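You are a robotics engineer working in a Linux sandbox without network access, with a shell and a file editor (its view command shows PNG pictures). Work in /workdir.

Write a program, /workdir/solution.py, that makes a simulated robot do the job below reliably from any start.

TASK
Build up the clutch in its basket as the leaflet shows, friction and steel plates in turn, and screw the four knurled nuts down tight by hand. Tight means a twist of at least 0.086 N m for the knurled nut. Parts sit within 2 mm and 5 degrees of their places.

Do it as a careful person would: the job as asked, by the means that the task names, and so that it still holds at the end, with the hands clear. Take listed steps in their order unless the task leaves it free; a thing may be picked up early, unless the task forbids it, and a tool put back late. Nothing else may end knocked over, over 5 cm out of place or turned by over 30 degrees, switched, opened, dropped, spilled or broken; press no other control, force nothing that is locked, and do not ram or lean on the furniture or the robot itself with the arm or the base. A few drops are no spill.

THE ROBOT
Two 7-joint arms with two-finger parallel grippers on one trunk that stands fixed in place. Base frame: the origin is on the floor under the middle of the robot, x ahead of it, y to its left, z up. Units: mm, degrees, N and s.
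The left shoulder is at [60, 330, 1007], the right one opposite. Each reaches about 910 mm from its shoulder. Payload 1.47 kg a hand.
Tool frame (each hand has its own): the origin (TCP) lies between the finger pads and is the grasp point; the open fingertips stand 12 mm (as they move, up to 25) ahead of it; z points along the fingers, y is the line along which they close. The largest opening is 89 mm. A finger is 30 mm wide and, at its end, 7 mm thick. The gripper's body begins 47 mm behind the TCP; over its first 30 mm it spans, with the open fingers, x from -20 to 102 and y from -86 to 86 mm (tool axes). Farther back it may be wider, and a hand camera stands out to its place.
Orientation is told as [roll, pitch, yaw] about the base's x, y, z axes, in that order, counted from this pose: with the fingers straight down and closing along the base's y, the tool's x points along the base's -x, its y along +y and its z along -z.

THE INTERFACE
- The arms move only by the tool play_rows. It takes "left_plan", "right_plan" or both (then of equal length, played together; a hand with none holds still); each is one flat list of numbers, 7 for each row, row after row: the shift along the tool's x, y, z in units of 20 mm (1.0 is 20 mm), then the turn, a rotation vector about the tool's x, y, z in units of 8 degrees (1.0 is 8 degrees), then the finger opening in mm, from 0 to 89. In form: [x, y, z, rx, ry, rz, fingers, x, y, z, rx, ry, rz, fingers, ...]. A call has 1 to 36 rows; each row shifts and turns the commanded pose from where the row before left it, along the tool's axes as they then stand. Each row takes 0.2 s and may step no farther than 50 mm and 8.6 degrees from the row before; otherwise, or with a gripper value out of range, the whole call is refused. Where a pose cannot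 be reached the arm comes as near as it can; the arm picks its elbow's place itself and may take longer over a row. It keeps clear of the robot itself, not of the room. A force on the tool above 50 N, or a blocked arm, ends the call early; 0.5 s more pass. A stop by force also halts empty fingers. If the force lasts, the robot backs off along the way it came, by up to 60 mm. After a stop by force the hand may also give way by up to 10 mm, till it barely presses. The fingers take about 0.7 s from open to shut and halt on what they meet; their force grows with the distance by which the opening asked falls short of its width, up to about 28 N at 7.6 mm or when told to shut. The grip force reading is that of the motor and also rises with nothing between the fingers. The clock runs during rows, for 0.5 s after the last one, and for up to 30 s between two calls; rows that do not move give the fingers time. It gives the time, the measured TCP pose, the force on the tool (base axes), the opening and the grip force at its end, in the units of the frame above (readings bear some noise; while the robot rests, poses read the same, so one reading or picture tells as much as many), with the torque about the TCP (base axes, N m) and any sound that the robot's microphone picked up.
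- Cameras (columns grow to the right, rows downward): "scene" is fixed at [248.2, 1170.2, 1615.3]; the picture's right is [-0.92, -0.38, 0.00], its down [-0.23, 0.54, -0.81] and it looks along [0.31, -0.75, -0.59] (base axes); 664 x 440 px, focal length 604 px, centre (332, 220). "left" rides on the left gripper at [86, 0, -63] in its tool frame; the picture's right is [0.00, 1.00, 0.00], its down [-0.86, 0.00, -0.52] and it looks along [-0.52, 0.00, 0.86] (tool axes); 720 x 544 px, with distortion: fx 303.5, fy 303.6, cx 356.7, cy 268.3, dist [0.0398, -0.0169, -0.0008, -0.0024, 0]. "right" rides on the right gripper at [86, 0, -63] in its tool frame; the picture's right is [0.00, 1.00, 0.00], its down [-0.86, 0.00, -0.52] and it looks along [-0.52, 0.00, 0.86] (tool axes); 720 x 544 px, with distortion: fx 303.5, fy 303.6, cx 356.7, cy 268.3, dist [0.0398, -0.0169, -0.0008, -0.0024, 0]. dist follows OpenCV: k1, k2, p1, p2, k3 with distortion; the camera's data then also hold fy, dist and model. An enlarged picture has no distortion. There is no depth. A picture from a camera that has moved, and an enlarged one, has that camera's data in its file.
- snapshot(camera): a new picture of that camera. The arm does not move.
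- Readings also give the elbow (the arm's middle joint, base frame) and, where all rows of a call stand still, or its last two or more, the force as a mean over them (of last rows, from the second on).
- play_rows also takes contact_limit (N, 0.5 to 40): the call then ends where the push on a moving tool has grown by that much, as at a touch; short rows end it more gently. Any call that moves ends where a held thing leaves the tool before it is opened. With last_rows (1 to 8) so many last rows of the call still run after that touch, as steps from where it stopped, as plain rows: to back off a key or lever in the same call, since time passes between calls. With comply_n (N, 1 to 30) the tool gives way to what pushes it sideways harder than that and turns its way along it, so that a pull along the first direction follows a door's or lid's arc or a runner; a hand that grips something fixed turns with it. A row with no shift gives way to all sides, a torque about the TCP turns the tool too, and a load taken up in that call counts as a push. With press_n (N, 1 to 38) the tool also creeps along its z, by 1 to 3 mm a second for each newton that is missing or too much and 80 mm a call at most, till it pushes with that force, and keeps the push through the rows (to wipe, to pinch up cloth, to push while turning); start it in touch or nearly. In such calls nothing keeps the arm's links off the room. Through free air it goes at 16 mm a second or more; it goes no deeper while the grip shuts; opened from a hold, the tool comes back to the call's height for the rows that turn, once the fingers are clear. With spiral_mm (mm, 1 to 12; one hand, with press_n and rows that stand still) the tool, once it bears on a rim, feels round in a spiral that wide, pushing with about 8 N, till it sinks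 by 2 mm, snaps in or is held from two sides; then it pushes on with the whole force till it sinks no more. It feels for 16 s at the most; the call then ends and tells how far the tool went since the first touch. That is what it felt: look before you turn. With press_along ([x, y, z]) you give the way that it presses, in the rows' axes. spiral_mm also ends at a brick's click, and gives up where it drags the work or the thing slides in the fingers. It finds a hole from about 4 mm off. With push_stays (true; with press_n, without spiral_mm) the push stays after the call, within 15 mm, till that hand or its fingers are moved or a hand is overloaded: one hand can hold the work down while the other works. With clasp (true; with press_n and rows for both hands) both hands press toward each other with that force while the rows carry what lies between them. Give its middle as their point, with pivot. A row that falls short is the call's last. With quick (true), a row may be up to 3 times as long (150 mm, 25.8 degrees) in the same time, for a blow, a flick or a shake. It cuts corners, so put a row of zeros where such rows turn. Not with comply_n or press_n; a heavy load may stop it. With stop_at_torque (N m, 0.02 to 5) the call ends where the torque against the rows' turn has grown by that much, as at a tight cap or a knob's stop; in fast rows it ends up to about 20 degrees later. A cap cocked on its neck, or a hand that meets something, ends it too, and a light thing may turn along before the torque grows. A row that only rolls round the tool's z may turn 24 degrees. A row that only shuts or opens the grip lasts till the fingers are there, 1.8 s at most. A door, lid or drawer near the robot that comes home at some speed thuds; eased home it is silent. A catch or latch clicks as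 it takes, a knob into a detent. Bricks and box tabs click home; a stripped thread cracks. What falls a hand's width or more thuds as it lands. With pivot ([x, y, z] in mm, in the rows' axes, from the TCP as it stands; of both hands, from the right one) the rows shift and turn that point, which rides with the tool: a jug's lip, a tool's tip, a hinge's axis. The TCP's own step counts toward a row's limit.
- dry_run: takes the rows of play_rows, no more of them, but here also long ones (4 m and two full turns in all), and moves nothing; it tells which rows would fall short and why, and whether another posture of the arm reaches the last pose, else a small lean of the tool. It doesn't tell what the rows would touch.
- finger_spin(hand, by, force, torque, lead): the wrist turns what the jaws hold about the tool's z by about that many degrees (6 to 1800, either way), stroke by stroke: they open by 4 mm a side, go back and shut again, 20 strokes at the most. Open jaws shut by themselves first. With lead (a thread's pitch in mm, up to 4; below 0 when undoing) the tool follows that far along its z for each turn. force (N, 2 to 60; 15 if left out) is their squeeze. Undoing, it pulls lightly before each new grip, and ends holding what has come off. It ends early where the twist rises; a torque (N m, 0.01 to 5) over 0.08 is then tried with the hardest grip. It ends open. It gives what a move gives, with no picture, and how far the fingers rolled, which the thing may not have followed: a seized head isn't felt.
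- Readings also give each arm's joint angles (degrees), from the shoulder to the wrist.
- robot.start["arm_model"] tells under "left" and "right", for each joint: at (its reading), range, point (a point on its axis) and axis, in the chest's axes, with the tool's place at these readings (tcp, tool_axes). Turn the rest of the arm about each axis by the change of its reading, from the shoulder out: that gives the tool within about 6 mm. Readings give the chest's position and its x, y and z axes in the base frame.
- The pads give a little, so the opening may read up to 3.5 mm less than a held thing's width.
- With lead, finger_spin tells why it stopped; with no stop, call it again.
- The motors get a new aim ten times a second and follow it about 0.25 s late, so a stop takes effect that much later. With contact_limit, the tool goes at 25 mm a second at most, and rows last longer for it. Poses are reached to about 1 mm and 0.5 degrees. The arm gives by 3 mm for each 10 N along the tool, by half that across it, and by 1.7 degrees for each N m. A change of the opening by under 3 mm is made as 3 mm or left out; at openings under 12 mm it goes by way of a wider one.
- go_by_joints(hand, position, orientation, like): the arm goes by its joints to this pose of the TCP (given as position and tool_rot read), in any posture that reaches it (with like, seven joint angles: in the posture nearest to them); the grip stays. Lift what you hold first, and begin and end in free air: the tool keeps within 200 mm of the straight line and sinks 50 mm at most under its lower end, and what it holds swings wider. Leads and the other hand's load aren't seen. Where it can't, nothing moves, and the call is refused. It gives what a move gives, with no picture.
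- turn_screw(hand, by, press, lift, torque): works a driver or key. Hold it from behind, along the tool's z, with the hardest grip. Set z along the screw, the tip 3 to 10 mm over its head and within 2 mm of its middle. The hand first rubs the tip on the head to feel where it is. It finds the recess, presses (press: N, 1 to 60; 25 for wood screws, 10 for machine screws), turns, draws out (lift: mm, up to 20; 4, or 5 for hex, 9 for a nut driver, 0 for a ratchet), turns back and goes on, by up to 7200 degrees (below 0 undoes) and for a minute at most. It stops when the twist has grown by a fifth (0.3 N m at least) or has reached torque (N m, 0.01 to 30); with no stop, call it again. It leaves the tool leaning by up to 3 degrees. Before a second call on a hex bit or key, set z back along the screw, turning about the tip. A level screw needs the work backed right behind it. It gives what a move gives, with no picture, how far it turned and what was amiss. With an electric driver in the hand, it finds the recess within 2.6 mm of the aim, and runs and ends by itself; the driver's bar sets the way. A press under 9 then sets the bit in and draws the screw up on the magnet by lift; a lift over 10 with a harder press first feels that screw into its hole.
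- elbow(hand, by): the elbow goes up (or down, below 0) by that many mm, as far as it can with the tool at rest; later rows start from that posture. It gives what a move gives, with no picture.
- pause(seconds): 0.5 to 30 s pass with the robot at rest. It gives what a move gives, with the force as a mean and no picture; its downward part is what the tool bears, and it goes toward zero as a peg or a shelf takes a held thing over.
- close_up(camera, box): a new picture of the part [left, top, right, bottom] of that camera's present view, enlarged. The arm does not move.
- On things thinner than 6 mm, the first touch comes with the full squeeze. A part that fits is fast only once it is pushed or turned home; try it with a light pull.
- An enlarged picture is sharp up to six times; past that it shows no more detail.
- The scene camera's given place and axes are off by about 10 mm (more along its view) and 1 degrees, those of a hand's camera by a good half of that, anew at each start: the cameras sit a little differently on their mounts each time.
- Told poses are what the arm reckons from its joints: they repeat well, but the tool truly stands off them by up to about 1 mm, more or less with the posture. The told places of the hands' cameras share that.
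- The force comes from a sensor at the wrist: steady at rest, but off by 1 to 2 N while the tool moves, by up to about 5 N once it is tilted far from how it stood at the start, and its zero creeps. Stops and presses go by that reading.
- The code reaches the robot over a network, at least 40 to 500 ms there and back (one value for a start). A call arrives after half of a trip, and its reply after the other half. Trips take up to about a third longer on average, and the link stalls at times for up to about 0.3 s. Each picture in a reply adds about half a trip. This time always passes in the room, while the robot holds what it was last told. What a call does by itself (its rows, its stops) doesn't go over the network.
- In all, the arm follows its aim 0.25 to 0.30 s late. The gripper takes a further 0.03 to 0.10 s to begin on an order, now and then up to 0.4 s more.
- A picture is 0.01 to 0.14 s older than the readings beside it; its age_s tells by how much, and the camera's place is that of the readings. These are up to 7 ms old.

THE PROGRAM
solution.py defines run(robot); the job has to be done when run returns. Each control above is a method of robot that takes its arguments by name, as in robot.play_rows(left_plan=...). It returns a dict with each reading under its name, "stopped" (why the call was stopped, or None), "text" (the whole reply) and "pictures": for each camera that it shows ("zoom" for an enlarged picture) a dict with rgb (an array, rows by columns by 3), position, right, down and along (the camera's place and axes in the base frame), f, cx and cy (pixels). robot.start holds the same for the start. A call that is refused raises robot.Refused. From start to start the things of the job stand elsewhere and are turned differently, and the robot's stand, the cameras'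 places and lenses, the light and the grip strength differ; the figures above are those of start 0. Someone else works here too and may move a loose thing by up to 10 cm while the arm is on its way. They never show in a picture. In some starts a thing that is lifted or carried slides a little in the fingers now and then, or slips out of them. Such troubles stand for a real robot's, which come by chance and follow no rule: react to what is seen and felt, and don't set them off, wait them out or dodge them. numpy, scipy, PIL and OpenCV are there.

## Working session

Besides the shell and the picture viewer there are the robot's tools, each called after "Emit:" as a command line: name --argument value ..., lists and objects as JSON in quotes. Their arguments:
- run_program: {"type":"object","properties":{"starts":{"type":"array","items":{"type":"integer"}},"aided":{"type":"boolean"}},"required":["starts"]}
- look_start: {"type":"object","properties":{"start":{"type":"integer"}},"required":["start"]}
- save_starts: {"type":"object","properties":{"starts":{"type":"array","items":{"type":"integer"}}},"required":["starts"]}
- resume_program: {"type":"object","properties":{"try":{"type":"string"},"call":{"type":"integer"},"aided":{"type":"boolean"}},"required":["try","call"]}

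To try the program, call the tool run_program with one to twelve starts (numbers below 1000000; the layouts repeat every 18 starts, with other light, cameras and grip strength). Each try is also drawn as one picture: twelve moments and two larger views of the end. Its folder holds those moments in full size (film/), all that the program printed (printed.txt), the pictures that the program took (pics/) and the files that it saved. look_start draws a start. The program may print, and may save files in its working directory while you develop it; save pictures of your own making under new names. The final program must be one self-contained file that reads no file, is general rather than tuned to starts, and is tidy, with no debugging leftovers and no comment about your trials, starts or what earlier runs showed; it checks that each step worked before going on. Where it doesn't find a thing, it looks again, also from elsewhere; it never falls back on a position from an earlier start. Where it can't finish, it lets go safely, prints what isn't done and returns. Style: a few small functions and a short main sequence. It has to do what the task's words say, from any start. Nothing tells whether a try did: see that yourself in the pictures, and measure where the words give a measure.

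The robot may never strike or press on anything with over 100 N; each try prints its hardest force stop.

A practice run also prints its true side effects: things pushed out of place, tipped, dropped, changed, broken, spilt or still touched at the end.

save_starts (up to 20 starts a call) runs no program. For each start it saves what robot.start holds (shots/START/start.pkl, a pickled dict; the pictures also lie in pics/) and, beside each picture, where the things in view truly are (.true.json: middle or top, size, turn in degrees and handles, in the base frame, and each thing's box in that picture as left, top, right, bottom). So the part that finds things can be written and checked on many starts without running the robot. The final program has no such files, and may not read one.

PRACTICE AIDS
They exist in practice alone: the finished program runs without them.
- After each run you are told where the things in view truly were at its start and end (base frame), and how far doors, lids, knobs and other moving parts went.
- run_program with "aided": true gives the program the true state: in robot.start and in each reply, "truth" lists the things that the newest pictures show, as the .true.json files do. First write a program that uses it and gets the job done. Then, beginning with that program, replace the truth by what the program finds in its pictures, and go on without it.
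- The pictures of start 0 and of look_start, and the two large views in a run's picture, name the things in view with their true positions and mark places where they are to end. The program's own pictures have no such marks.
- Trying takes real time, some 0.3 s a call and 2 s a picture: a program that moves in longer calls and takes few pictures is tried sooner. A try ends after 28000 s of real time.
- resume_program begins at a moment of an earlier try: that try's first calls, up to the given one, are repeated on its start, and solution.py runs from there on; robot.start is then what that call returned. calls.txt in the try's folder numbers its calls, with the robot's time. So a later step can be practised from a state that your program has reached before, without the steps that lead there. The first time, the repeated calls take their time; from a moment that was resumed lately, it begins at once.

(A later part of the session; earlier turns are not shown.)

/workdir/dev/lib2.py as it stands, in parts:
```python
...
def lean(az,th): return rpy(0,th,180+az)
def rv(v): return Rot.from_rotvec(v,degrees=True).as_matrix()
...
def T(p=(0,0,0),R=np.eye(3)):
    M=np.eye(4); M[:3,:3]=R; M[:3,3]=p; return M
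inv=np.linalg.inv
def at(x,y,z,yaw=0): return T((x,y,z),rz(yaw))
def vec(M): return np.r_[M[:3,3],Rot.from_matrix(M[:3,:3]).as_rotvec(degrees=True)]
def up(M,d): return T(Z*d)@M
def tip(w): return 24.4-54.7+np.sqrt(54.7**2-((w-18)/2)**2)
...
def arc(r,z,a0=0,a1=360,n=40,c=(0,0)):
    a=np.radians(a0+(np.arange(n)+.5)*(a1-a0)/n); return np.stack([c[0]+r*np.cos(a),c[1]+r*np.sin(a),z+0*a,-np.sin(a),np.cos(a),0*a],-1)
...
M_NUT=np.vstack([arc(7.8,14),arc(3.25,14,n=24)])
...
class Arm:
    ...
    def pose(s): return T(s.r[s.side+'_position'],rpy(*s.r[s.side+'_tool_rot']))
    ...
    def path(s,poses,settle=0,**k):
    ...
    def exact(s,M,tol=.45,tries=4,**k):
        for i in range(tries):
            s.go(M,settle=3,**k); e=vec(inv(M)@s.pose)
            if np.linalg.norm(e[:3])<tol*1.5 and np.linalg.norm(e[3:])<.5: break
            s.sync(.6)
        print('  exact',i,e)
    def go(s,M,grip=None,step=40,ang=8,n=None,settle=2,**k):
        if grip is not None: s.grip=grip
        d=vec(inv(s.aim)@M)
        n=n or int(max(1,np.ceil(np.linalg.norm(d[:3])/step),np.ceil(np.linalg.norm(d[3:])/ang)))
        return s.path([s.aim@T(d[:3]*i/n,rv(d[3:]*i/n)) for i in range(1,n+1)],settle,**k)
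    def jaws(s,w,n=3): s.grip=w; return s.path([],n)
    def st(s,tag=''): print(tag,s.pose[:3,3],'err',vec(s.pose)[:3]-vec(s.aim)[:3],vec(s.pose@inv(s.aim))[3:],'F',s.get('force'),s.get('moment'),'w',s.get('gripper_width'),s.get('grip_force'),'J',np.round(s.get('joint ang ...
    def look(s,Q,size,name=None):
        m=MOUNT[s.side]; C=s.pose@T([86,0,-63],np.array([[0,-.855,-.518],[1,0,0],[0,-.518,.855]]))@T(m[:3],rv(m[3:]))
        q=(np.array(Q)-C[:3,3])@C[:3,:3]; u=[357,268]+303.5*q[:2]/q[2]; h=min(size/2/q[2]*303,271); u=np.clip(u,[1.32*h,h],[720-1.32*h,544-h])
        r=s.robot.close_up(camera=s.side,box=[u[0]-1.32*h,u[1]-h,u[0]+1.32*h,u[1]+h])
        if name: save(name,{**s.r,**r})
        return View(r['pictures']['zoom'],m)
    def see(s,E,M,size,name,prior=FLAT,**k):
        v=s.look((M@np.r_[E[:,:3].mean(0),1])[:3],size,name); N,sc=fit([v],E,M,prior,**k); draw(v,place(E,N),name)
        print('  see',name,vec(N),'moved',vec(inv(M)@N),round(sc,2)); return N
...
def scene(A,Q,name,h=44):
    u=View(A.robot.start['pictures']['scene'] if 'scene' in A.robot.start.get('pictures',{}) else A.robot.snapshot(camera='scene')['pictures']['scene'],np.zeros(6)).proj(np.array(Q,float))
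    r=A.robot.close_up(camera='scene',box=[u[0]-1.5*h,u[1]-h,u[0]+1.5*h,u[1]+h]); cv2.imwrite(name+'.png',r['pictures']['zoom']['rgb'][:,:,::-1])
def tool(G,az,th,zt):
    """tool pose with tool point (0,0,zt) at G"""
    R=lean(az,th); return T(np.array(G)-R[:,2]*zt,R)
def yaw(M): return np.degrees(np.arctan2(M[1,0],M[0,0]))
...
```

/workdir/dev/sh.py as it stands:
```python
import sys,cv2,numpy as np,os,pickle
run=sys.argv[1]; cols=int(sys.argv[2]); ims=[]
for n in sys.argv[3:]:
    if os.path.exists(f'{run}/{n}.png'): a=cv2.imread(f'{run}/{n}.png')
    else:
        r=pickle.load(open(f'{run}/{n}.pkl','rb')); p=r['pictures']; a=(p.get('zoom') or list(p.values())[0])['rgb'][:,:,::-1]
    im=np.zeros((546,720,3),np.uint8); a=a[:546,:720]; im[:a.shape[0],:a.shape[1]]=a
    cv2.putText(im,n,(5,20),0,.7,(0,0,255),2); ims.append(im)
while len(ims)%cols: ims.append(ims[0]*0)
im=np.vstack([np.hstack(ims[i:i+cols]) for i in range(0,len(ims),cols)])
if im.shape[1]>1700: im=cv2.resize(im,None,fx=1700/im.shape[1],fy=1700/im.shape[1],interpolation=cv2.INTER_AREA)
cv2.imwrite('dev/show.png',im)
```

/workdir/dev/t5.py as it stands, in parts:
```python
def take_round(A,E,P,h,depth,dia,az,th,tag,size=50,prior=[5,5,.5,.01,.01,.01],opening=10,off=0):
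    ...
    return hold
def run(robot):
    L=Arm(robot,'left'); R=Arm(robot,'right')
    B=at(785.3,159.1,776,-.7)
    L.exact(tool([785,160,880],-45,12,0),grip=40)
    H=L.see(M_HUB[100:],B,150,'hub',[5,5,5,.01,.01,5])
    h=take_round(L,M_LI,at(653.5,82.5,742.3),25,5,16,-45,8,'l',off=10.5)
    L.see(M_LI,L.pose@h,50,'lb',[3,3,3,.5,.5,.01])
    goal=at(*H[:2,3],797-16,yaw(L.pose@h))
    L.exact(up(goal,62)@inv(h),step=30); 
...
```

```bash
cd /workdir; head -42 runs/016_start0/printed.txt | cut -c1-200; python3 dev/sh.py runs/016_start0 4 lc ld le pc pd pe pf sp0a sp0b sp0e sp3e spf; tail -3 runs/016_start0/calls.txt
```

```text
  exact 2 [ 0.16 -0.14 -0.07  0.14 -0.   -0.2 ]
  see hub [785.61 159.38 775.61   0.     0.     0.21] moved [ 0.31  0.28 -0.39  0.    0.    0.91] 0.71
  see la [653.57  82.42 742.25  -0.     0.     0.  ] moved [ 0.07 -0.08 -0.05 -0.    0.    0.  ] 0.44
  exact 0 [ 0.36  0.35 -0.26  0.23 -0.1  -0.2 ]
at [643.4  92.4 784.9] err [-0.42  0.23 -0.09] [ 0.21 -0.07  0.23] F [-0.7, -0.5, -0.2] [0.07, -0.11, 0.03] w 26.1 0.0 J [ 44  42 -27  94  31  43 -42] 302.5
gripped [643.4  92.4 784.9] err [-0.42  0.23 -0.09] [ 0.21 -0.07  0.23] F [-0.9, -0.5, 0.1] [0.07, -0.13, 0.04] w 15.9 27.9 J [ 44  42 -27  94  31  43 -42] 304.3
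hold [   8.26    0.07   44.15 -163.48   67.36  -11.41]
  see lb [651.95  83.42 839.49  -0.35  -0.31   0.  ] moved [-1.87  1.45 -3.31 -0.35 -0.31 -0.  ] 0.61
  exact 0 [ 0.31  0.   -0.06 -0.    0.   -0.  ]
  see lc [784.18 160.73 840.15  -0.46  -0.25   0.  ] moved [-1.64  1.56 -2.95 -0.46 -0.25 -0.  ] 0.56
  exact 0 [ 0.2   0.42 -0.28  0.01 -0.   -0.1 ]
STOP stopped in row 9 (left hand): the force on the tool changed 
down [776.1 168.7 838.8] err [ 0.71 -0.61 -0.03] [-0.   0.   0.1] F [-1.0, -0.5, -0.2] [0.08, -0.07, 0.03] w 15.9 27.9 J [ 22  62 -25  47  28  68 -43] 315.6
[ 0.73 -0.59 15.2  -0.    0.    0.1 ]
open [776.  169.7 839.4] err [0.61 0.39 0.57] [-0.07 -0.07 -0.  ] F [-0.4, -0.4, -0.1] [0.06, -0.05, 0.02] w 20.3 0.0 J [ 22  62 -25  48  28  68 -43] 317.6
  see le [788.87 155.33 791.43   0.     0.    -0.  ] moved [ 3.26 -4.05 10.43  0.    0.   -0.  ] 0.67
  see pra [ 743.72 -213.73  748.86    0.     -0.      3.76] moved [ 0.21 -0.24 -0.14  0.   -0.   -0.04] 0.73
  exact 0 [-0.32 -0.15 -0.19 -0.1  -0.2  -0.  ]
at [ 740.1 -213.6  785. ] err [-0.26  0.42 -0.05] [-0.12  0.19 -0.01] F [0.3, 0.2, 0.3] [-0.02, 0.04, -0.02] w 44.7 0.0 J [ 24  52 -20  75  20  48  -5] 327.7
gripped [ 740.1 -213.6  785.1] err [-0.26  0.42  0.05] [-0.12  0.19 -0.01] F [0.2, 0.0, 0.2] [-0.03, 0.02, -0.02] w 24.9 27.5 J [ 24  52 -20  75  20  48  -5] 329.3
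hold [  -1.33    0.38   36.26 -179.56   -1.93  -12.24]
  see prb [ 743.96 -214.04  849.24    0.06   -0.1     3.74] moved [ 0.05 -0.29  0.34  0.06 -0.1  -0.02] 0.58
  exact 0 [-0.16  0.41 -0.45  0.19 -0.1  -0.23]
STOP stopped in row 6 (right hand): the force on the tool changed
relay down [614.9 -57.2 785.1] err [ 0.48 -0.51  0.03] [0.16 0.1  0.26] F [-0.1, 0.3, 0.0] [-0.04, 0.04, -0.02] w 24.9 27.9 J [ 47  39 -23  98  17  39  15] 339.6
  see pa [619.37 -56.56 747.79  -0.    -0.    -0.42] moved [ 1.37  0.44 -1.21 -0.   -0.   -0.42] 0.69
  exact 0 [ 0.29 -0.27  0.26 -0.23 -0.    0.2 ]
at [610.2 -47.1 784.6] err [ 0.92 -0.63  0.08] [-0.14  0.14 -0.23] F [-0.6, -0.4, 0.2] [0.06, -0.08, 0.04] w 44.4 0.1 J [ 51  48 -23  84  26  46 -26] 354.1
gripped [610.2 -47.1 784.6] err [ 0.92 -0.63  0.08] [-0.14  0.14 -0.23] F [-0.9, -0.6, 0.3] [0.06, -0.1, 0.04] w 24.9 27.7 J [ 51  48 -23  84  26  46 -26] 355.9
hold [   8.09    0.03   37.09 -163.1    67.22  -11.29]
  see pb [619.31 -56.24 848.15  -0.12  -0.07  -0.35] moved [ 0.32 -0.2  -1.45 -0.12 -0.07  0.07] 0.63
  see pc [786.25 158.79 857.52  -0.03  -0.07   0.19] moved [-0.07  0.04 -0.09 -0.04 -0.14 -0.06] 0.55
  exact 1 [ 0.31  0.13 -0.35  0.03  0.07  0.02]
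down [775.9 168.8 834.4] err [-0.31  0.03  1.09] [-0.03 -0.21 -0.11] F [1.1, 0.2, 0.8] [0.08, -0.09, 0.0] w 24.9 27.2 J [ 20  62 -21  47  25  67 -42] 370.8
[-0.19 -0.01  0.13 -0.03 -0.21 -0.11]
  see pd [784.88 159.52 797.12  -0.1   -0.09   0.44] moved [-0.54  0.15 -0.12 -0.07  0.12  0.34] 0.5
open [775.7 168.3 833.2] err [-0.51 -0.47 -0.11] [-0.03 -0.21 -0.11] F [-0.8, -0.3, 0.2] [0.06, -0.09, 0.03] w 28.7 0.0 J [ 21  62 -21  47  25  67 -42] 372.8
  see pe [784.95 159.51 796.81  -0.32  -0.     0.12] moved [-0.66  0.13 -0.3  -0.32 -0.   -0.1 ] 0.57
  see sp0a [698.78  44.06 757.8   -0.     0.    -0.  ] moved [ 1.28  0.06  0.2  -0.    0.   -0.  ] 0.38
  exact 1 [ 0.5  -0.26  0.17 -0.13 -0.    0.1 ]
at [692.7  45.6 796.4] err [0.47 0.03 0.37] [-0.09  0.02 -0.13] F [-1.0, -0.4, 0.2] [0.07, -0.13, 0.05] w 24.1 0.1 J [ 48  50 -31  85  31  38  -5] 385.1
gripped [692.7  45.6 796.6] err [0.47 0.03 0.57] [-0.09  0.02  0.37] F [-0.9, -0.5, 0.4] [0.07, -0.11, 0.04] w 14.8 27.6 J [ 49  50 -31  85  31  38  -5] 386.7
311 476.0 s snapshot
312 476.4 s close_up
313 477.9 s play_rows
```

View /workdir/dev/show.png

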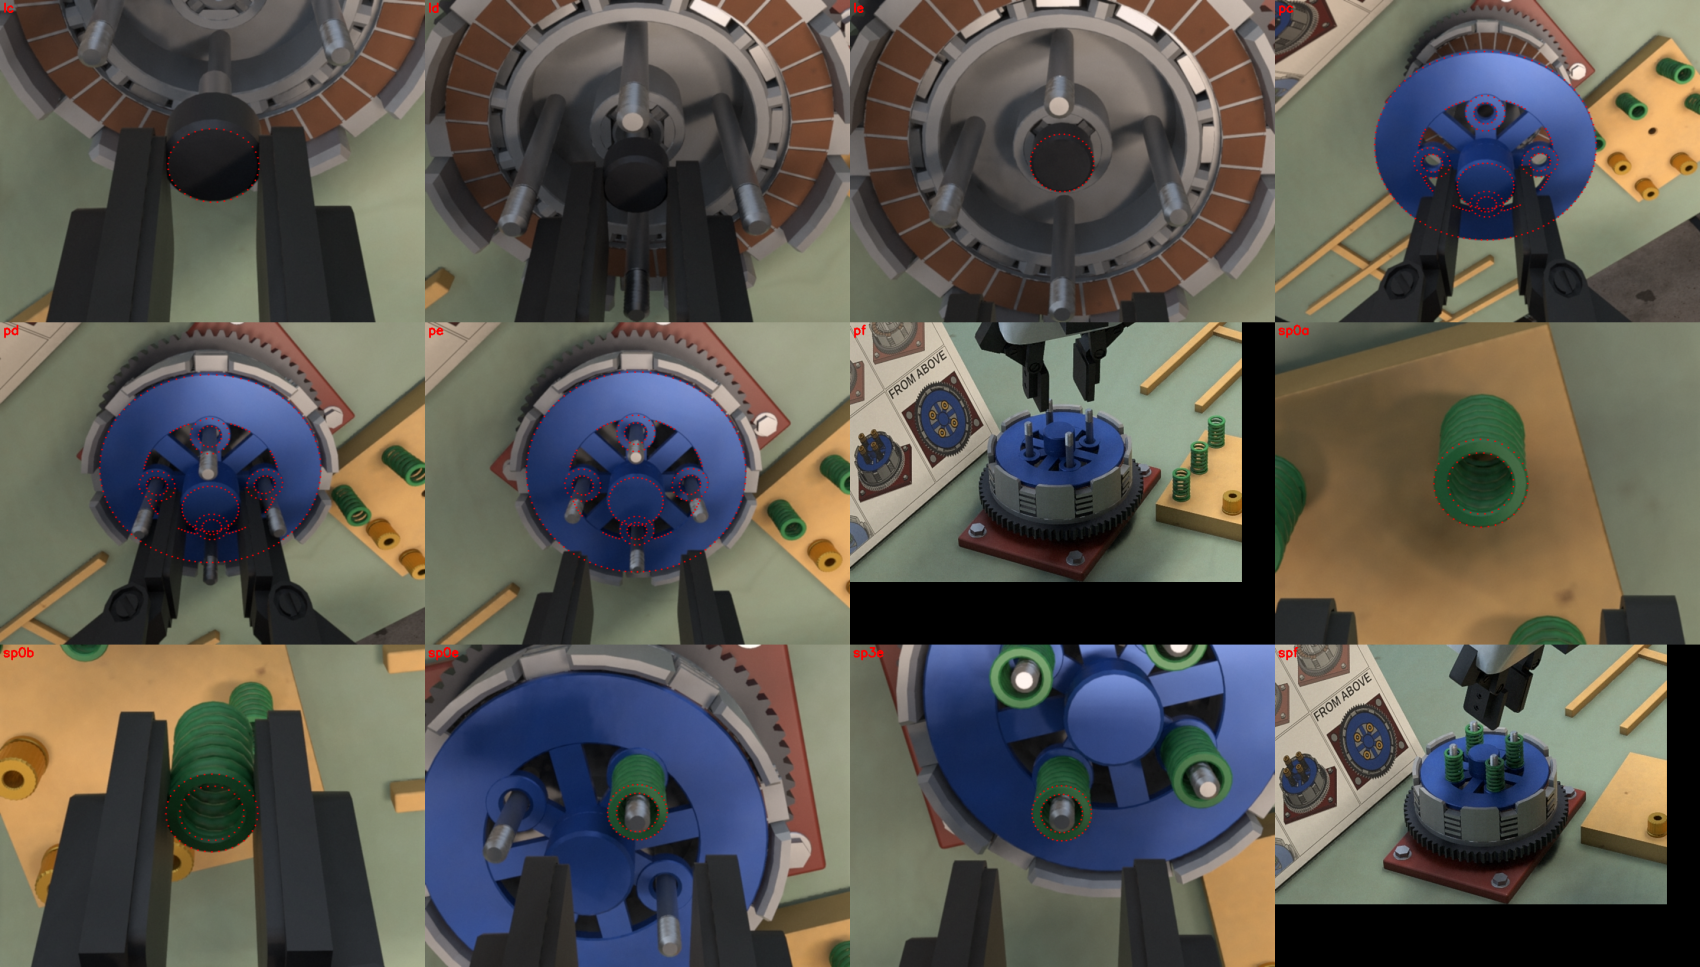

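```bash
cd /workdir; python3 - <<'EOF'
s=open('dev/t5.py').read()
open('dev/lib2.py','a').write(s[:s.index('def run(')])
EOF
cat > dev/t6.py <<'EOF'
def run(robot):
    L=Arm(robot,'left')
    L.exact(tool([785,160,880],-13,16,0),grip=40)
    S=np.array([767.7,176.8,834]); th=8
    S=L.see(arc(1.95,0,n=20),T(S),40,'stud',[3,3,.2,.01,.01,.01])[:3,3]
    h=take_round(L,M_NUT,at(607,121,758),14,7,16,20,th,'n')
    L.see(M_NUT,L.pose@h,50,'nb',[3,3,3,2,2,.01])
    goal=at(*S,yaw(L.pose@h))
    L.go(up(goal,20)@inv(h),step=30); L.exact(up(goal,4)@inv(h)); L.look(S,60,'n0')
    L.go(up(L.aim,-10),step=1,contact_limit=3); L.st('down'); print(vec(inv(goal)@L.pose@h),L.r['text'])
    L.look(S,60,'n1'); scene(L,S,'n2',25)
    for k in range(6):
        a0=L.aim; L.path([T(S)@at(0,0,-.25*i/12,-7.5*i)@T(-S)@a0 for i in range(1,13)],3); L.st('turned')
        L.jaws(22,3); N=L.see(M_NUT,at(*S),50,f'n{k+3}',[.3,.3,5,1,1,.01],reaches=(40,30,20,12,8,5,3,2))
        a0=L.aim; L.path([T(S)@at(0,0,0,7.5*i)@T(-S)@a0 for i in range(1,13)],2); L.jaws(0,3); L.st('regrip')
    L.jaws(22,3); scene(L,S,'n9',25); L.jaws(22,1)
EOF
cat dev/lib2.py dev/t6.py > solution.py
```

```text
(no output)
```

Emit:
resume_program --try "016_start0" --call 313 --aided true

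```text
start 0: the program ran to its end; ended at 575 s after 53 calls; force stops 0; side effects: none; picture: runs/017_start0/film.png
truly, at the start (base frame, mm): clutch hub middle [611.0, 217.0, 769.0], turned -83.0 degrees; friction plate middle [602.0, 371.0, 751.0], turned -72.0 degrees; steel plate middle [618.0, -57.0, 750.0], turned -90.0 degrees; friction plate middle [612.0, 510.0, 751.0], turned -72.0 degrees; steel plate middle [602.0, -196.0, 750.0], turned -76.0 degrees; friction plate middle [745.0, 360.0, 751.0], turned -72.0 degrees; steel plate middle [761.0, -74.0, 750.0], turned -62.0 degrees; friction plate middle [756.0, 500.0, 751.0], turned -72.0 degrees; pressure plate middle [745.0, -213.0, 760.0], turned -87.0 degrees; clutch lifter middle [653.0, 83.0, 755.0], turned -88.0 degrees; clutch spring middle [654.0, 43.0, 770.0], turned -88.0 degrees; clutch spring middle [695.0, 124.0, 770.0], turned -88.0 degrees; clutch spring middle [697.0, 84.0, 770.0], turned -88.0 degrees; clutch spring middle [698.0, 44.0, 770.0], turned -88.0 degrees; knurled nut middle [607.0, 121.0, 765.0], turned -178.0 degrees; knurled nut middle [609.0, 81.0, 765.0], turned -178.0 degrees
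truly, at the end (base frame, mm): clutch hub middle [785.0, 160.0, 805.0], turned -89.0 degrees; friction plate middle [785.0, 160.0, 782.0], turned -90.0 degrees; friction plate middle [785.0, 159.0, 787.0], turned 45.0 degrees; steel plate middle [785.0, 159.0, 789.0], turned 31.0 degrees; friction plate middle [785.0, 159.0, 792.0], turned -135.0 degrees; steel plate middle [785.0, 159.0, 795.0], turned 31.0 degrees; friction plate middle [785.0, 159.0, 797.0], turned -135.0 degrees; pressure plate middle [785.0, 159.0, 810.0], turned -90.0 degrees; clutch lifter middle [785.0, 160.0, 795.0], turned -82.0 degrees; clutch spring middle [767.0, 177.0, 816.0], turned -91.0 degrees; clutch spring middle [768.0, 141.0, 816.0], turned -92.0 degrees; clutch spring middle [802.0, 178.0, 816.0], turned -91.0 degrees; clutch spring middle [803.0, 141.0, 816.0], turned -90.0 degrees; knurled nut middle [767.0, 177.0, 838.0], turned 3.0 degrees; knurled nut middle [609.0, 81.0, 765.0], turned -178.0 degrees; knurled nut middle [610.0, 41.0, 765.0], turned -178.0 degrees
 err [-0.24 -0.59 -0.05] [-0.03  0.09  0.29] F [-3.3, -0.5, -0.1] [0.07, -0.09, 0.02] w 15.9 27.9 J [ 17  61 -17  44  22  74 -67] 506.4
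  see n3 [767.76 176.49 830.97   0.03  -0.23   0.  ] moved [-0.18 -0.05 -3.03  0.03 -0.23  0.  ] 0.74
regrip [764.5 176.  863.3] err [-0.29  0.55  0.35] [-0.06 -0.13 -0.11] F [-1.9, 0.9, 0.0] [0.1, -0.12, 0.04] w 15.9 27.7 J [ 31  59 -37  54  29  68  22] 513.6
turned [766.  179.6 863.1] err [-0.84 -0.09  0.4 ] [0.  0.  0.1] F [-0.3, -0.3, 0.0] [0.13, -0.11, 0.03] w 15.9 28.0 J [ 17  60 -17  45  23  74 -67] 517.4
  see n4 [767.57 176.48 830.34  -0.17  -0.73  -0.  ] moved [-0.37 -0.06 -3.66 -0.17 -0.73 -0.  ] 0.76
regrip [763.7 175.8 863.1] err [-1.09  0.35  0.4 ] [-0.09 -0.03 -0.11] F [-0.8, -0.4, 0.0] [0.08, -0.1, 0.02] w 15.9 28.0 J [ 31  59 -36  54  29  68  22] 524.6
turned [765.7 180.1 862.8] err [-1.14  0.41  0.35] [ 0.06  0.13 -0.21] F [0.3, -0.2, -0.2] [0.09, -0.07, 0.02] w 15.9 27.8 J [ 17  60 -17  45  23  74 -67] 529.1
  see n5 [767.43 176.44 830.59  -0.12  -0.88   0.  ] moved [-0.5  -0.1  -3.41 -0.12 -0.88  0.  ] 0.69
regrip [763.3 175.8 863.6] err [-1.49  0.35  1.15] [-0.06 -0.13 -0.01] F [-0.6, -0.5, 0.2] [0.09, -0.08, 0.03] w 15.9 27.8 J [ 31  59 -37  54  29  68  22] 537.1
turned [765.5 180.5 863.2] err [-1.34  0.81  1.  ] [ 0.   0.  -0.2] F [0.7, -0.3, 0.2] [0.13, -0.1, 0.03] w 15.9 27.8 J [ 17  60 -17  45  23  74 -68] 540.9
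  see n6 [767.28 176.36 830.31  -0.    -0.85   0.  ] moved [-0.65 -0.19 -3.7  -0.   -0.85  0.  ] 0.68
regrip [763.1 175.9 863.5] err [-1.69  0.45  1.3 ] [-0.19 -0.07 -0.33] F [-0.6, -0.5, 0.0] [0.07, -0.1, 0.02] w 15.9 27.5 J [ 31  59 -37  55  29  68  22] 548.2
turned [765.3 180.5 863. ] err [-1.54  0.81  1.05] [-0.06 -0.13 -0.19] F [3.5, -0.3, 0.1] [0.08, -0.12, 0.07] w 15.9 27.4 J [ 17  59 -18  46  23  73 -68] 552.0
  see n7 [768.61 176.7  832.8   -0.47   1.52  -0.  ] moved [ 0.67  0.15 -1.2  -0.47  1.52 -0.  ] 0.12
regrip [762.3 175.7 863.8] err [-2.49  0.25  1.85] [-0.28 -0.1  -0.34] F [0.2, -2.4, 0.1] [0.04, -0.1, 0.01] w 15.9 28.5 J [ 30  58 -34  56  27  67  22] 559.6
turned [765.2 181.7 863.4] err [-1.64  2.01  1.7 ] [-0.12 -0.25  0.03] F [3.3, -0.5, -0.2] [0.13, -0.13, 0.08] w 15.9 27.8 J [ 16  59 -15  47  21  72 -67] 563.4
  see n8 [768.56 176.72 834.53  -0.39   2.01  -0.  ] moved [ 0.62  0.18  0.53 -0.39  2.01 -0.  ] 0.09
regrip [762.4 175.7 863.5] err [-2.39  0.25  1.8 ] [-0.41 -0.04 -0.25] F [0.3, -2.8, 0.0] [0.04, -0.15, 0.01] w 15.9 28.1 J [ 30  57 -32  56  25  66  23] 571.1
```

```bash
cd /workdir; cat runs/017_start0/printed.txt | cut -c1-200; python3 dev/sh.py runs/017_start0 4 stud na nb n0 n1 n2 n3 n4 n6 n8 n9; tail -50 runs/017_start0/calls.txt | tr '\n' ';'
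```

```text
  exact 1 [ 0.18  0.37  0.05  0.1   0.   -0.  ]
  see stud [767.93 176.55 834.     0.     0.    -0.  ] moved [ 0.23 -0.25  0.    0.    0.   -0.  ] 0.31
  see na [608.3 121.2 758.   -0.    0.   -0. ] moved [ 1.3  0.2  0.  -0.   0.  -0. ] 0.83
  exact 0 [-0.05 -0.28  0.25 -0.09 -0.2  -0.1 ]
at [605.2 120.1 789.1] err [ 0.09  0.06 -0.05] [-0.16  0.15  0.09] F [-0.5, -0.5, 0.1] [0.08, -0.06, 0.02] w 25.5 0.0 J [ 61  41 -43 105  33  41  22] 489.1
gripped [605.2 120.  789.2] err [ 0.09 -0.04  0.05] [-0.16  0.15  0.09] F [-0.5, -0.5, 0.1] [0.08, -0.06, 0.03] w 15.9 27.9 J [ 61  41 -43 105  33  41  22] 490.7
hold [ -0.94  -0.12  31.36 175.6   31.11  12.  ]
  see nb [605.66 119.74 854.97  -0.86   1.45   0.  ] moved [-2.68 -1.56 -3.23 -0.86  1.45  0.  ] 0.58
  exact 0 [ 0.35  0.38 -0.35  0.   -0.    0.  ]
STOP stopped in row 7 (left hand): the force on the tool changed 
down [765.2 176.3 863.2] err [ 0.41  0.85 -0.  ] [0.09 0.03 0.01] F [-0.5, 0.0, 0.0] [0.11, -0.08, 0.03] w 15.9 28.3 J [ 32  60 -39  53  31  69  22] 501.4
[ 0.39  0.9  -2.    0.09  0.03  0.01] clock: 501.4
left_position: [765.2, 176.3, 863.2]
left_tool_rot: [0.0, 7.8, -159.9]
left_force: [-0.5, 0.0, 0.0]
left_moment: [0.11, -0.08, 0.03]
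left_gripper_width: 15.9
left_grip_force: 28.3
left_joint angles: [31.6, 60.0, -38.6, 53.0, 30.9, 68.9, 21.7]
left_elbow: [310.8, 213.9, 1118.2]
right_position: [561.3, -331.3, 949.0]
right_tool_rot: [-0.1, 0.0, -179.7]
right_force: [0.4, -0.1, 0.2]
right_moment: [0.01, 0.05, -0.01]
right_gripper_width: 40.0
right_grip_force: 0.0
right_joint angles: [32.2, 8.3, -34.1, 111.5, 5.4, 61.7, -4.4]
right_elbow: [148.0, -309.0, 1291.1]
left joints allow a turn about the tool's z of: [210.0, -160.0]
chest position: [0.1, 0.0, 1007.1]
chest axes: [[1.0, 0.0, 0.0], [0.0, 1.0, 0.0], [0.0, 0.0, 1.0]]
stopped in row 7 (left hand): the force on the tool changed by as much as was asked; the commanded pose now lies on the row's line, as far along as the tool got
turned [766.6 179.1 862.9] err [-0.24 -0.59 -0.05] [-0.03  0.09  0.29] F [-3.3, -0.5, -0.1] [0.07, -0.09, 0.02] w 15.9 27.9 J [ 17  61 -17  44  22  74 -67] 506.4
  see n3 [767.76 176.49 830.97   0.03  -0.23   0.  ] moved [-0.18 -0.05 -3.03  0.03 -0.23  0.  ] 0.74
regrip [764.5 176.  863.3] err [-0.29  0.55  0.35] [-0.06 -0.13 -0.11] F [-1.9, 0.9, 0.0] [0.1, -0.12, 0.04] w 15.9 27.7 J [ 31  59 -37  54  29  68  22] 513.6
turned [766.  179.6 863.1] err [-0.84 -0.09  0.4 ] [0.  0.  0.1] F [-0.3, -0.3, 0.0] [0.13, -0.11, 0.03] w 15.9 28.0 J [ 17  60 -17  45  23  74 -67] 517.4
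  see n4 [767.57 176.48 830.34  -0.17  -0.73  -0.  ] moved [-0.37 -0.06 -3.66 -0.17 -0.73 -0.  ] 0.76
regrip [763.7 175.8 863.1] err [-1.09  0.35  0.4 ] [-0.09 -0.03 -0.11] F [-0.8, -0.4, 0.0] [0.08, -0.1, 0.02] w 15.9 28.0 J [ 31  59 -36  54  29  68  22] 524.6
turned [765.7 180.1 862.8] err [-1.14  0.41  0.35] [ 0.06  0.13 -0.21] F [0.3, -0.2, -0.2] [0.09, -0.07, 0.02] w 15.9 27.8 J [ 17  60 -17  45  23  74 -67] 529.1
  see n5 [767.43 176.44 830.59  -0.12  -0.88   0.  ] moved [-0.5  -0.1  -3.41 -0.12 -0.88  0.  ] 0.69
regrip [763.3 175.8 863.6] err [-1.49  0.35  1.15] [-0.06 -0.13 -0.01] F [-0.6, -0.5, 0.2] [0.09, -0.08, 0.03] w 15.9 27.8 J [ 31  59 -37  54  29  68  22] 537.1
turned [765.5 180.5 863.2] err [-1.34  0.81  1.  ] [ 0.   0.  -0.2] F [0.7, -0.3, 0.2] [0.13, -0.1, 0.03] w 15.9 27.8 J [ 17  60 -17  45  23  74 -68] 540.9
  see n6 [767.28 176.36 830.31  -0.    -0.85   0.  ] moved [-0.65 -0.19 -3.7  -0.   -0.85  0.  ] 0.68
regrip [763.1 175.9 863.5] err [-1.69  0.45  1.3 ] [-0.19 -0.07 -0.33] F [-0.6, -0.5, 0.0] [0.07, -0.1, 0.02] w 15.9 27.5 J [ 31  59 -37  55  29  68  22] 548.2
turned [765.3 180.5 863. ] err [-1.54  0.81  1.05] [-0.06 -0.13 -0.19] F [3.5, -0.3, 0.1] [0.08, -0.12, 0.07] w 15.9 27.4 J [ 17  59 -18  46  23  73 -68] 552.0
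  see n7 [768.61 176.7  832.8   -0.47   1.52  -0.  ] moved [ 0.67  0.15 -1.2  -0.47  1.52 -0.  ] 0.12
regrip [762.3 175.7 863.8] err [-2.49  0.25  1.85] [-0.28 -0.1  -0.34] F [0.2, -2.4, 0.1] [0.04, -0.1, 0.01] w 15.9 28.5 J [ 30  58 -34  56  27  67  22] 559.6
turned [765.2 181.7 863.4] err [-1.64  2.01  1.7 ] [-0.12 -0.25  0.03] F [3.3, -0.5, -0.2] [0.13, -0.13, 0.08] w 15.9 27.8 J [ 16  59 -15  47  21  72 -67] 563.4
  see n8 [768.56 176.72 834.53  -0.39   2.01  -0.  ] moved [ 0.62  0.18  0.53 -0.39  2.01 -0.  ] 0.09
regrip [762.4 175.7 863.5] err [-2.39  0.25  1.8 ] [-0.41 -0.04 -0.25] F [0.3, -2.8, 0.0] [0.04, -0.15, 0.01] w 15.9 28.1 J [ 30  57 -32  56  25  66  23] 571.1
317 482.5 s play_rows;318 484.9 s play_rows;319 485.2 s close_up;320 487.2 s play_rows;321 489.1 s play_rows;322 490.7 s play_rows;323 492.3 s play_rows;324 494.3 s play_rows;325 494.6 s close_up;326 497.1 s play_rows;327 498.7 s play_rows;328 499.0 s close_up;329 501.4 s play_rows;330 501.7 s close_up;331 502.1 s snapshot;332 502.5 s close_up;333 506.4 s play_rows;334 508.0 s play_rows;335 508.3 s close_up;336 512.0 s play_rows;337 513.6 s play_rows;338 517.4 s play_rows;339 519.0 s play_rows;340 519.2 s close_up;341 523.0 s play_rows;342 524.6 s play_rows;343 529.1 s play_rows;344 531.5 s play_rows;345 531.8 s close_up;346 535.5 s play_rows;347 537.1 s play_rows;348 540.9 s play_rows;349 542.5 s play_rows;350 542.7 s close_up;351 546.5 s play_rows;352 548.2 s play_rows;353 552.0 s play_rows;354 554.0 s play_rows;355 554.3 s close_up;356 558.0 s play_rows;357 559.6 s play_rows;358 563.4 s play_rows;359 565.4 s play_rows;360 565.6 s close_up;361 569.4 s play_rows;362 571.1 s play_rows;363 572.7 s play_rows;364 573.0 s snapshot;365 573.4 s close_up;366 574.5 s play_rows;
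```

View /workdir/dev/show.png

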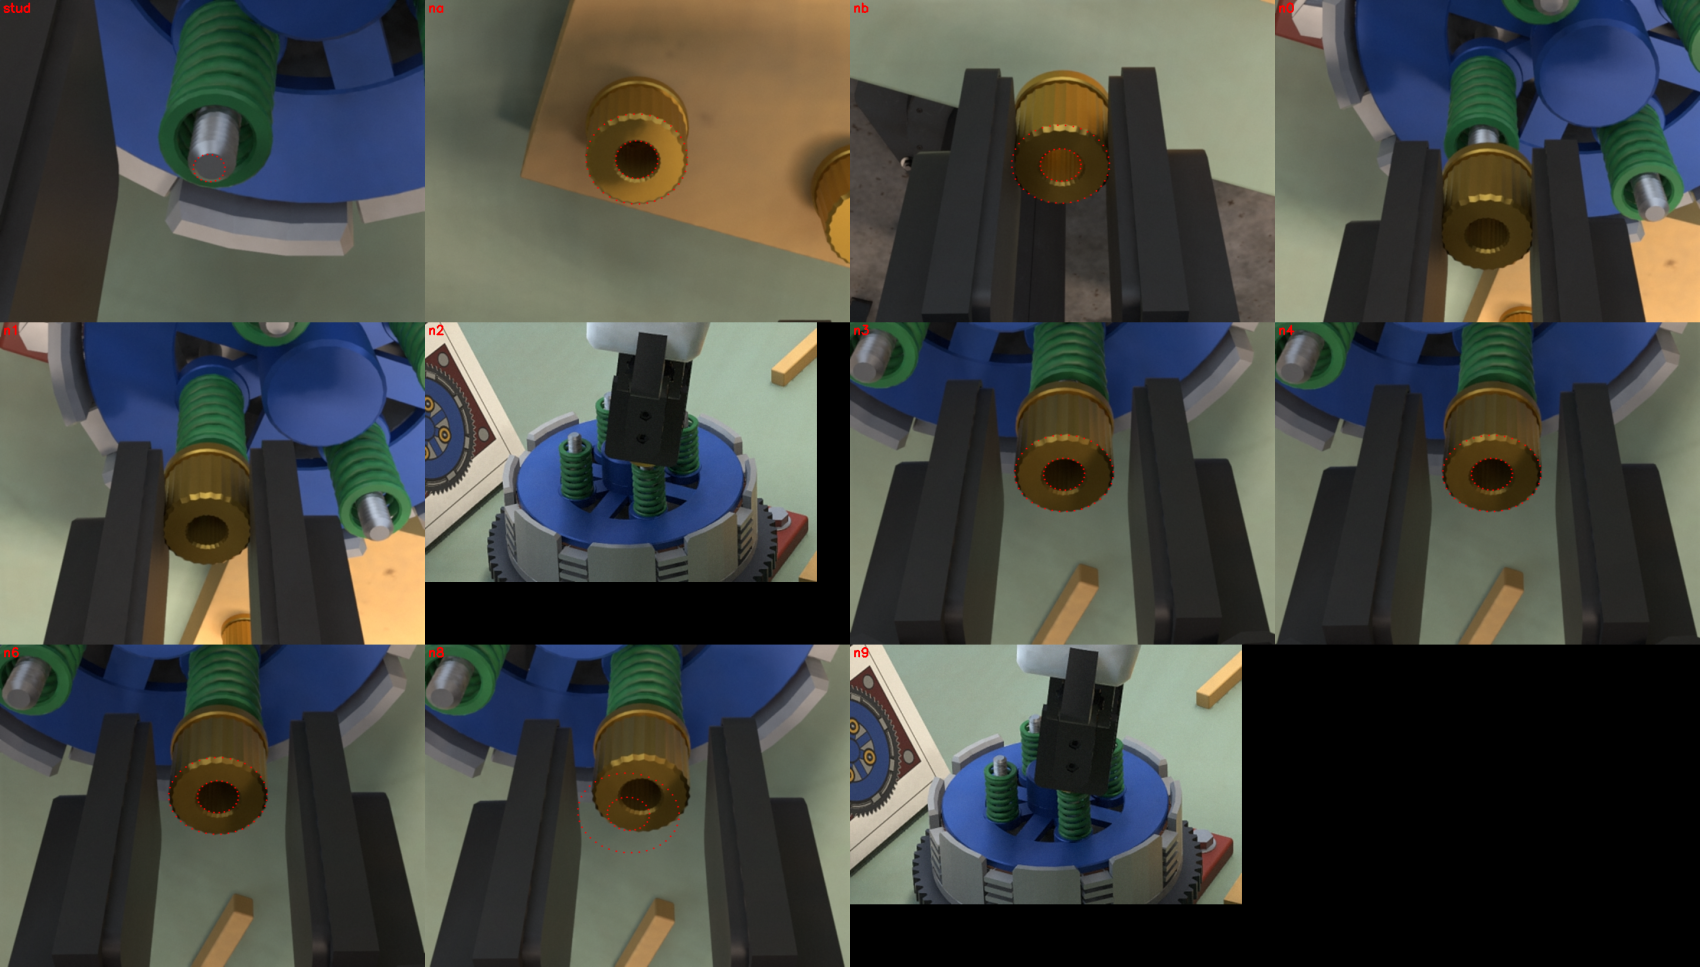

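```bash
cd /workdir; cat > dev/t7.py <<'EOF'
def run(robot):
    R=Arm(robot,'right')
    for row in ([.004,0,0,0,0,0],[.014,0,0,0,0,0],[0,.016,0,0,0,0],[0,0,.0024,0,0,0],[0,0,0,0,0,.004],[0,0,0,0,0,.014],[0,0,0,0,0,.034],[.2,0,0,0,0,.3]):
        a=R.pose; R.r=robot.play_rows(right_plan=(row+[40])*33+([0]*6+[40])*3); M=np.eye(4)
        for i in range(33): M=M@T(np.array(row[:3])*20,rv(np.array(row[3:])*8))
        print(row,vec(inv(a)@R.pose),vec(M))
    L=Arm(robot,'left'); L.r=R.r
    S=np.array([767.8,176.6,838.])
    L.exact(tool(S,-13,4,tip(16)),grip=24); L.st('at')
    for i in range(3):
        L.r=robot.finger_spin(hand='left',by=360,lead=1.0,torque=.12); print(L.r['text'][L.r['text'].index('chest axes'):]); L.aim=L.pose; L.st('spun'); print([k for k in L.r if not k.startswith('right')])
        L.see(M_NUT,at(*S[:2],L.pose[2,3]-32),50,f'n{i}',[.3,.3,5,1,1,.01],reaches=(40,30,20,12,8,5,3,2))
    scene(L,S,'n9',25)
EOF
cat dev/lib2.py dev/t7.py > solution.py
```

```text
(no output)
```

Emit:
resume_program --try "017_start0" --call 366 --aided true

```text
start 0: the program ran to its end; ended at 724 s after 17 calls; force stops 0; side effects: none; picture: runs/018_start0/film.png
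truly, at the start (base frame, mm): clutch hub middle [611.0, 217.0, 769.0], turned -83.0 degrees; friction plate middle [602.0, 371.0, 751.0], turned -72.0 degrees; steel plate middle [618.0, -57.0, 750.0], turned -90.0 degrees; friction plate middle [612.0, 510.0, 751.0], turned -72.0 degrees; steel plate middle [602.0, -196.0, 750.0], turned -76.0 degrees; friction plate middle [745.0, 360.0, 751.0], turned -72.0 degrees; steel plate middle [761.0, -74.0, 750.0], turned -62.0 degrees; friction plate middle [756.0, 500.0, 751.0], turned -72.0 degrees; pressure plate middle [745.0, -213.0, 760.0], turned -87.0 degrees; clutch lifter middle [653.0, 83.0, 755.0], turned -88.0 degrees; clutch spring middle [654.0, 43.0, 770.0], turned -88.0 degrees; clutch spring middle [695.0, 124.0, 770.0], turned -88.0 degrees; clutch spring middle [697.0, 84.0, 770.0], turned -88.0 degrees; clutch spring middle [698.0, 44.0, 770.0], turned -88.0 degrees; knurled nut middle [607.0, 121.0, 765.0], turned -178.0 degrees; knurled nut middle [609.0, 81.0, 765.0], turned -178.0 degrees
truly, at the end (base frame, mm): clutch hub middle [785.0, 160.0, 805.0], turned -90.0 degrees; friction plate middle [785.0, 159.0, 782.0], turned -90.0 degrees; friction plate middle [785.0, 159.0, 787.0], turned 45.0 degrees; friction plate middle [785.0, 159.0, 792.0], turned -135.0 degrees; friction plate middle [785.0, 159.0, 797.0], turned -135.0 degrees; pressure plate middle [786.0, 159.0, 810.0], turned -90.0 degrees; clutch spring middle [767.0, 176.0, 816.0], turned -91.0 degrees; clutch spring middle [768.0, 141.0, 816.0], turned -91.0 degrees; clutch spring middle [802.0, 177.0, 816.0], turned -91.0 degrees; clutch spring middle [803.0, 141.0, 816.0], turned -90.0 degrees; knurled nut middle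 [767.0, 177.0, 835.0], turned 3.0 degrees; knurled nut middle [609.0, 81.0, 765.0], turned -178.0 degrees; knurled nut middle [610.0, 41.0, 765.0], turned -178.0 degrees; knurled nut middle [651.0, 123.0, 765.0], turned -178.0 degrees; sprocket carrier middle [685.0, -390.0, 829.0], turned -90.0 degrees; parts board middle [653.0, 83.0, 749.0], turned -88.0 degrees
 ] [ 0.   10.56  0.    0.    0.    0.  ]
[0, 0, 0.0024, 0, 0, 0] [ 0.  0.  0. -0.  0.  0.] [0.   0.   1.58 0.   0.   0.  ]
[0, 0, 0, 0, 0, 0.004] [ 0.  0.  0. -0.  0.  1.] [0.   0.   0.   0.   0.   1.06]
[0, 0, 0, 0, 0, 0.014] [-0.   -0.1   0.   -0.    0.01  3.5 ] [0.  0.  0.  0.  0.  3.7]
[0, 0, 0, 0, 0, 0.034] [ 0.2  -0.01 -0.2  -0.1   0.01  9.2 ] [0.   0.   0.   0.   0.   8.98]
[0.2, 0, 0, 0, 0, 0.3] [95.06 75.83  0.1   0.05 -0.24 79.2 ] [95.41 75.62  0.    0.    0.   79.2 ]
  exact 0 [ 0.12 -0.66 -0.06  0.03  0.1  -0.4 ]
at [766.4 177.6 862.4] err [0.26 0.62 0.07] [-0.02 -0.1   0.4 ] F [-0.6, -0.8, 0.2] [0.12, -0.08, 0.03] w 24.4 0.1 J [ 22  61 -24  45  22  73  -8] 640.9
chest axes: [[1.0, 0.0, 0.0], [0.0, 1.0, 0.0], [0.0, 0.0, 1.0]]
fingers rolled: 360.0
strokes: 4
spun [765.5 177.2 862.3] err [0. 0. 0.] [ 0. -0. -0.] F [-0.5, -0.9, 0.1] [0.16, -0.06, 0.04] w 24.9 0.1 J [ 18  58 -12  47  11  71  -4] 667.8
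['stopped', 'text', 'clock', 'left_position', 'left_tool_rot', 'left_force', 'left_mean force', 'left_moment', 'left_gripper_width', 'left_grip_force', 'left_joint angles', 'left_elbow', 'chest position', 'chest axes', 'fingers rolled', 'strokes', 'truth', 'pictures']
  see n0 [767.84 176.7  828.88  -0.11   0.26   0.  ] moved [ 0.04  0.1  -1.42 -0.11  0.26  0.  ] 0.8
chest axes: [[1.0, 0.0, 0.0], [0.0, 1.0, 0.0], [0.0, 0.0, 1.0]]
fingers rolled: 360.0
strokes: 4
spun [766.3 177.8 861.5] err [0. 0. 0.] [ 0. -0.  0.] F [-0.9, -1.0, 0.1] [0.16, -0.1, 0.03] w 24.9 0.2 J [15 58 -6 47  6 71 -3] 695.6
['stopped', 'text', 'clock', 'left_position', 'left_tool_rot', 'left_force', 'left_mean force', 'left_moment', 'left_gripper_width', 'left_grip_force', 'left_joint angles', 'left_elbow', 'chest position', 'chest axes', 'fingers rolled', 'strokes', 'truth', 'pictures']
  see n1 [767.87 176.89 827.78  -0.39   0.24   0.  ] moved [ 0.07  0.29 -1.72 -0.39  0.24  0.  ] 0.77
chest axes: [[1.0, 0.0, 0.0], [0.0, 1.0, 0.0], [0.0, 0.0, 1.0]]
fingers rolled: 360.0
strokes: 4
spun [765.6 177.2 860.6] err [0. 0. 0.] [ 0. -0. -0.] F [-0.9, -0.7, 0.0] [0.12, -0.12, 0.03] w 24.9 0.0 J [14 58 -3 48  3 70 -2] 723.0
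['stopped', 'text', 'clock', 'left_position', 'left_tool_rot', 'left_force', 'left_mean force', 'left_moment', 'left_gripper_width', 'left_grip_force', 'left_joint angles', 'left_elbow', 'chest position', 'chest axes', 'fingers rolled', 'strokes', 'truth', 'pictures']
  see n2 [767.79 176.56 826.7    0.16   0.14  -0.  ] moved [-0.01 -0.04 -1.9   0.16  0.14 -0.  ] 0.8
```

```bash
cd /workdir; head -5 runs/018_start0/printed.txt | cut -c1-200; cat runs/018_start0/calls.txt | tail -18 | tr '\n' ';'
```

```text
[0.004, 0, 0, 0, 0, 0] [ 3.3  -0.18 -0.3  -0.    0.    0.  ] [2.64 0.   0.   0.   0.   0.  ]
[0.014, 0, 0, 0, 0, 0] [ 9.9   0.45  0.2  -0.    0.    0.  ] [9.24 0.   0.   0.   0.   0.  ]
[0, 0.016, 0, 0, 0, 0] [-0.35  9.5  -0.02 -0.    0.    0.  ] [ 0.   10.56  0.    0.    0.    0.  ]
[0, 0, 0.0024, 0, 0, 0] [ 0.  0.  0. -0.  0.  0.] [0.   0.   1.58 0.   0.   0.  ]
[0, 0, 0, 0, 0, 0.004] [ 0.  0.  0. -0.  0.  1.] [0.   0.   0.   0.   0.   1.06]
366 574.5 s play_rows;367 582.7 s play_rows;368 590.6 s play_rows;369 598.6 s play_rows;370 606.6 s play_rows;371 614.6 s play_rows;372 622.5 s play_rows;373 630.5 s play_rows;374 638.5 s play_rows;375 640.9 s play_rows;376 667.8 s finger_spin;377 668.1 s close_up;378 695.6 s finger_spin;379 695.8 s close_up;380 723.0 s finger_spin;381 723.3 s close_up;382 723.7 s snapshot;383 724.1 s close_up;
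```

```bash
cd /workdir; cat > dev/t8.py <<'EOF'
def run(robot):
    R=Arm(robot,'right'); L=Arm(robot,'left')
    R.go(T(R.aim[:3,3],lean(45,0)),settle=3)
    for row in ([.003,0,0,0,0,0],[0,0,0,0,0,.0005],[0,0,0,0,0,.0018]):
        a=R.pose
        for k in range(1 if row[0] else 3): R.r=robot.play_rows(right_plan=(row+[40])*33+([0]*6+[40])*3)
        print(row,vec(inv(a)@R.pose))
    S=np.array([767.8,176.6,838.])
    for i in range(6):
        L.r=robot.finger_spin(hand='left',by=360,lead=1.0,torque=.12); print(L.r['text'][L.r['text'].index('chest axes')+60:]); L.aim=L.pose; L.st('spun')
        L.see(M_NUT,at(*S[:2],L.pose[2,3]-34),50,f'n{i}',[.3,.3,5,1,1,.01],reaches=(20,12,8,5,3,2))
        if L.r['stopped'] or L.r['fingers rolled']<350: break
    scene(L,S,'n9',25)
EOF
cat dev/lib2.py dev/t8.py > solution.py
```

```text
(no output)
```

Emit:
resume_program --try "018_start0" --call 380 --aided true

```text
start 0: the program ran to its end; ended at 811 s after 12 calls; force stops 0; side effects: none; picture: runs/019_start0/film.png
truly, at the start (base frame, mm): clutch hub middle [611.0, 217.0, 769.0], turned -83.0 degrees; friction plate middle [602.0, 371.0, 751.0], turned -72.0 degrees; steel plate middle [618.0, -57.0, 750.0], turned -90.0 degrees; friction plate middle [612.0, 510.0, 751.0], turned -72.0 degrees; steel plate middle [602.0, -196.0, 750.0], turned -76.0 degrees; friction plate middle [745.0, 360.0, 751.0], turned -72.0 degrees; steel plate middle [761.0, -74.0, 750.0], turned -62.0 degrees; friction plate middle [756.0, 500.0, 751.0], turned -72.0 degrees; pressure plate middle [745.0, -213.0, 760.0], turned -87.0 degrees; clutch lifter middle [653.0, 83.0, 755.0], turned -88.0 degrees; clutch spring middle [654.0, 43.0, 770.0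], turned -88.0 degrees; clutch spring middle [695.0, 124.0, 770.0], turned -88.0 degrees; clutch spring middle [697.0, 84.0, 770.0], turned -88.0 degrees; clutch spring middle [698.0, 44.0, 770.0], turned -88.0 degrees; knurled nut middle [607.0, 121.0, 765.0], turned -178.0 degrees; knurled nut middle [609.0, 81.0, 765.0], turned -178.0 degrees
truly, at the end (base frame, mm): clutch hub middle [785.0, 160.0, 805.0], turned -90.0 degrees; friction plate middle [785.0, 160.0, 782.0], turned -90.0 degrees; friction plate middle [785.0, 160.0, 787.0], turned 45.0 degrees; friction plate middle [785.0, 160.0, 792.0], turned -135.0 degrees; friction plate middle [785.0, 159.0, 797.0], turned -135.0 degrees; pressure plate middle [785.0, 159.0, 809.0], turned -90.0 degrees; clutch spring middle [766.0, 176.0, 815.0], turned -92.0 degrees; clutch spring middle [767.0, 142.0, 815.0], turned -90.0 degrees; clutch spring middle [802.0, 178.0, 815.0], turned -91.0 degrees; clutch spring middle [803.0, 141.0, 816.0], turned -90.0 degrees; knurled nut middle [767.0, 178.0, 834.0], turned -134.0 degrees; knurled nut middle [609.0, 81.0, 765.0], turned -178.0 degrees; knurled nut middle [610.0, 41.0, 765.0], turned -178.0 degrees; knurled nut middle [651.0, 123.0, 765.0], turned -178.0 degrees; sprocket carrier middle [685.0, -390.0, 829.0], turned -90.0 degrees; parts board middle [653.0, 83.0, 749.0], turned -88.0 degrees
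[0.003, 0, 0, 0, 0, 0] [ 3.18  0.08 -0.31 -0.   -0.    0.  ]
[0, 0, 0, 0, 0, 0.0005] [-0.  0.  0. -0. -0.  0.]
[0, 0, 0, 0, 0, 0.0018] [-0.  0.  0.  0. -0.  1.]
0]]
fingers rolled: 163.0
strokes: 4
stopped: the twist at the wrist rose to the torque asked for
spun [765.1 177.6 860.8] err [0. 0. 0.] [-0.  0.  0.] F [-0.6, -0.8, -0.3] [0.13, -0.08, 0.03] w 24.9 0.1 J [ 13  58  -1  48   0  70 -11] 810.1
  see n0 [767.87 176.96 826.6   -0.41   0.14  -0.  ] moved [ 0.07  0.36 -0.2  -0.41  0.14 -0.  ] 0.72
```

```bash
cd /workdir; python3 dev/sh.py runs/019_start0 2 n0 n9;  cat runs/019_start0/calls.txt | tail -12 | tr '\n' ';'
```

```text
381 728.0 s play_rows;382 736.0 s play_rows;383 744.0 s play_rows;384 751.9 s play_rows;385 759.9 s play_rows;386 767.9 s play_rows;387 775.9 s play_rows;388 783.9 s play_rows;389 810.1 s finger_spin;390 810.4 s close_up;391 810.8 s snapshot;392 811.2 s close_up;
```

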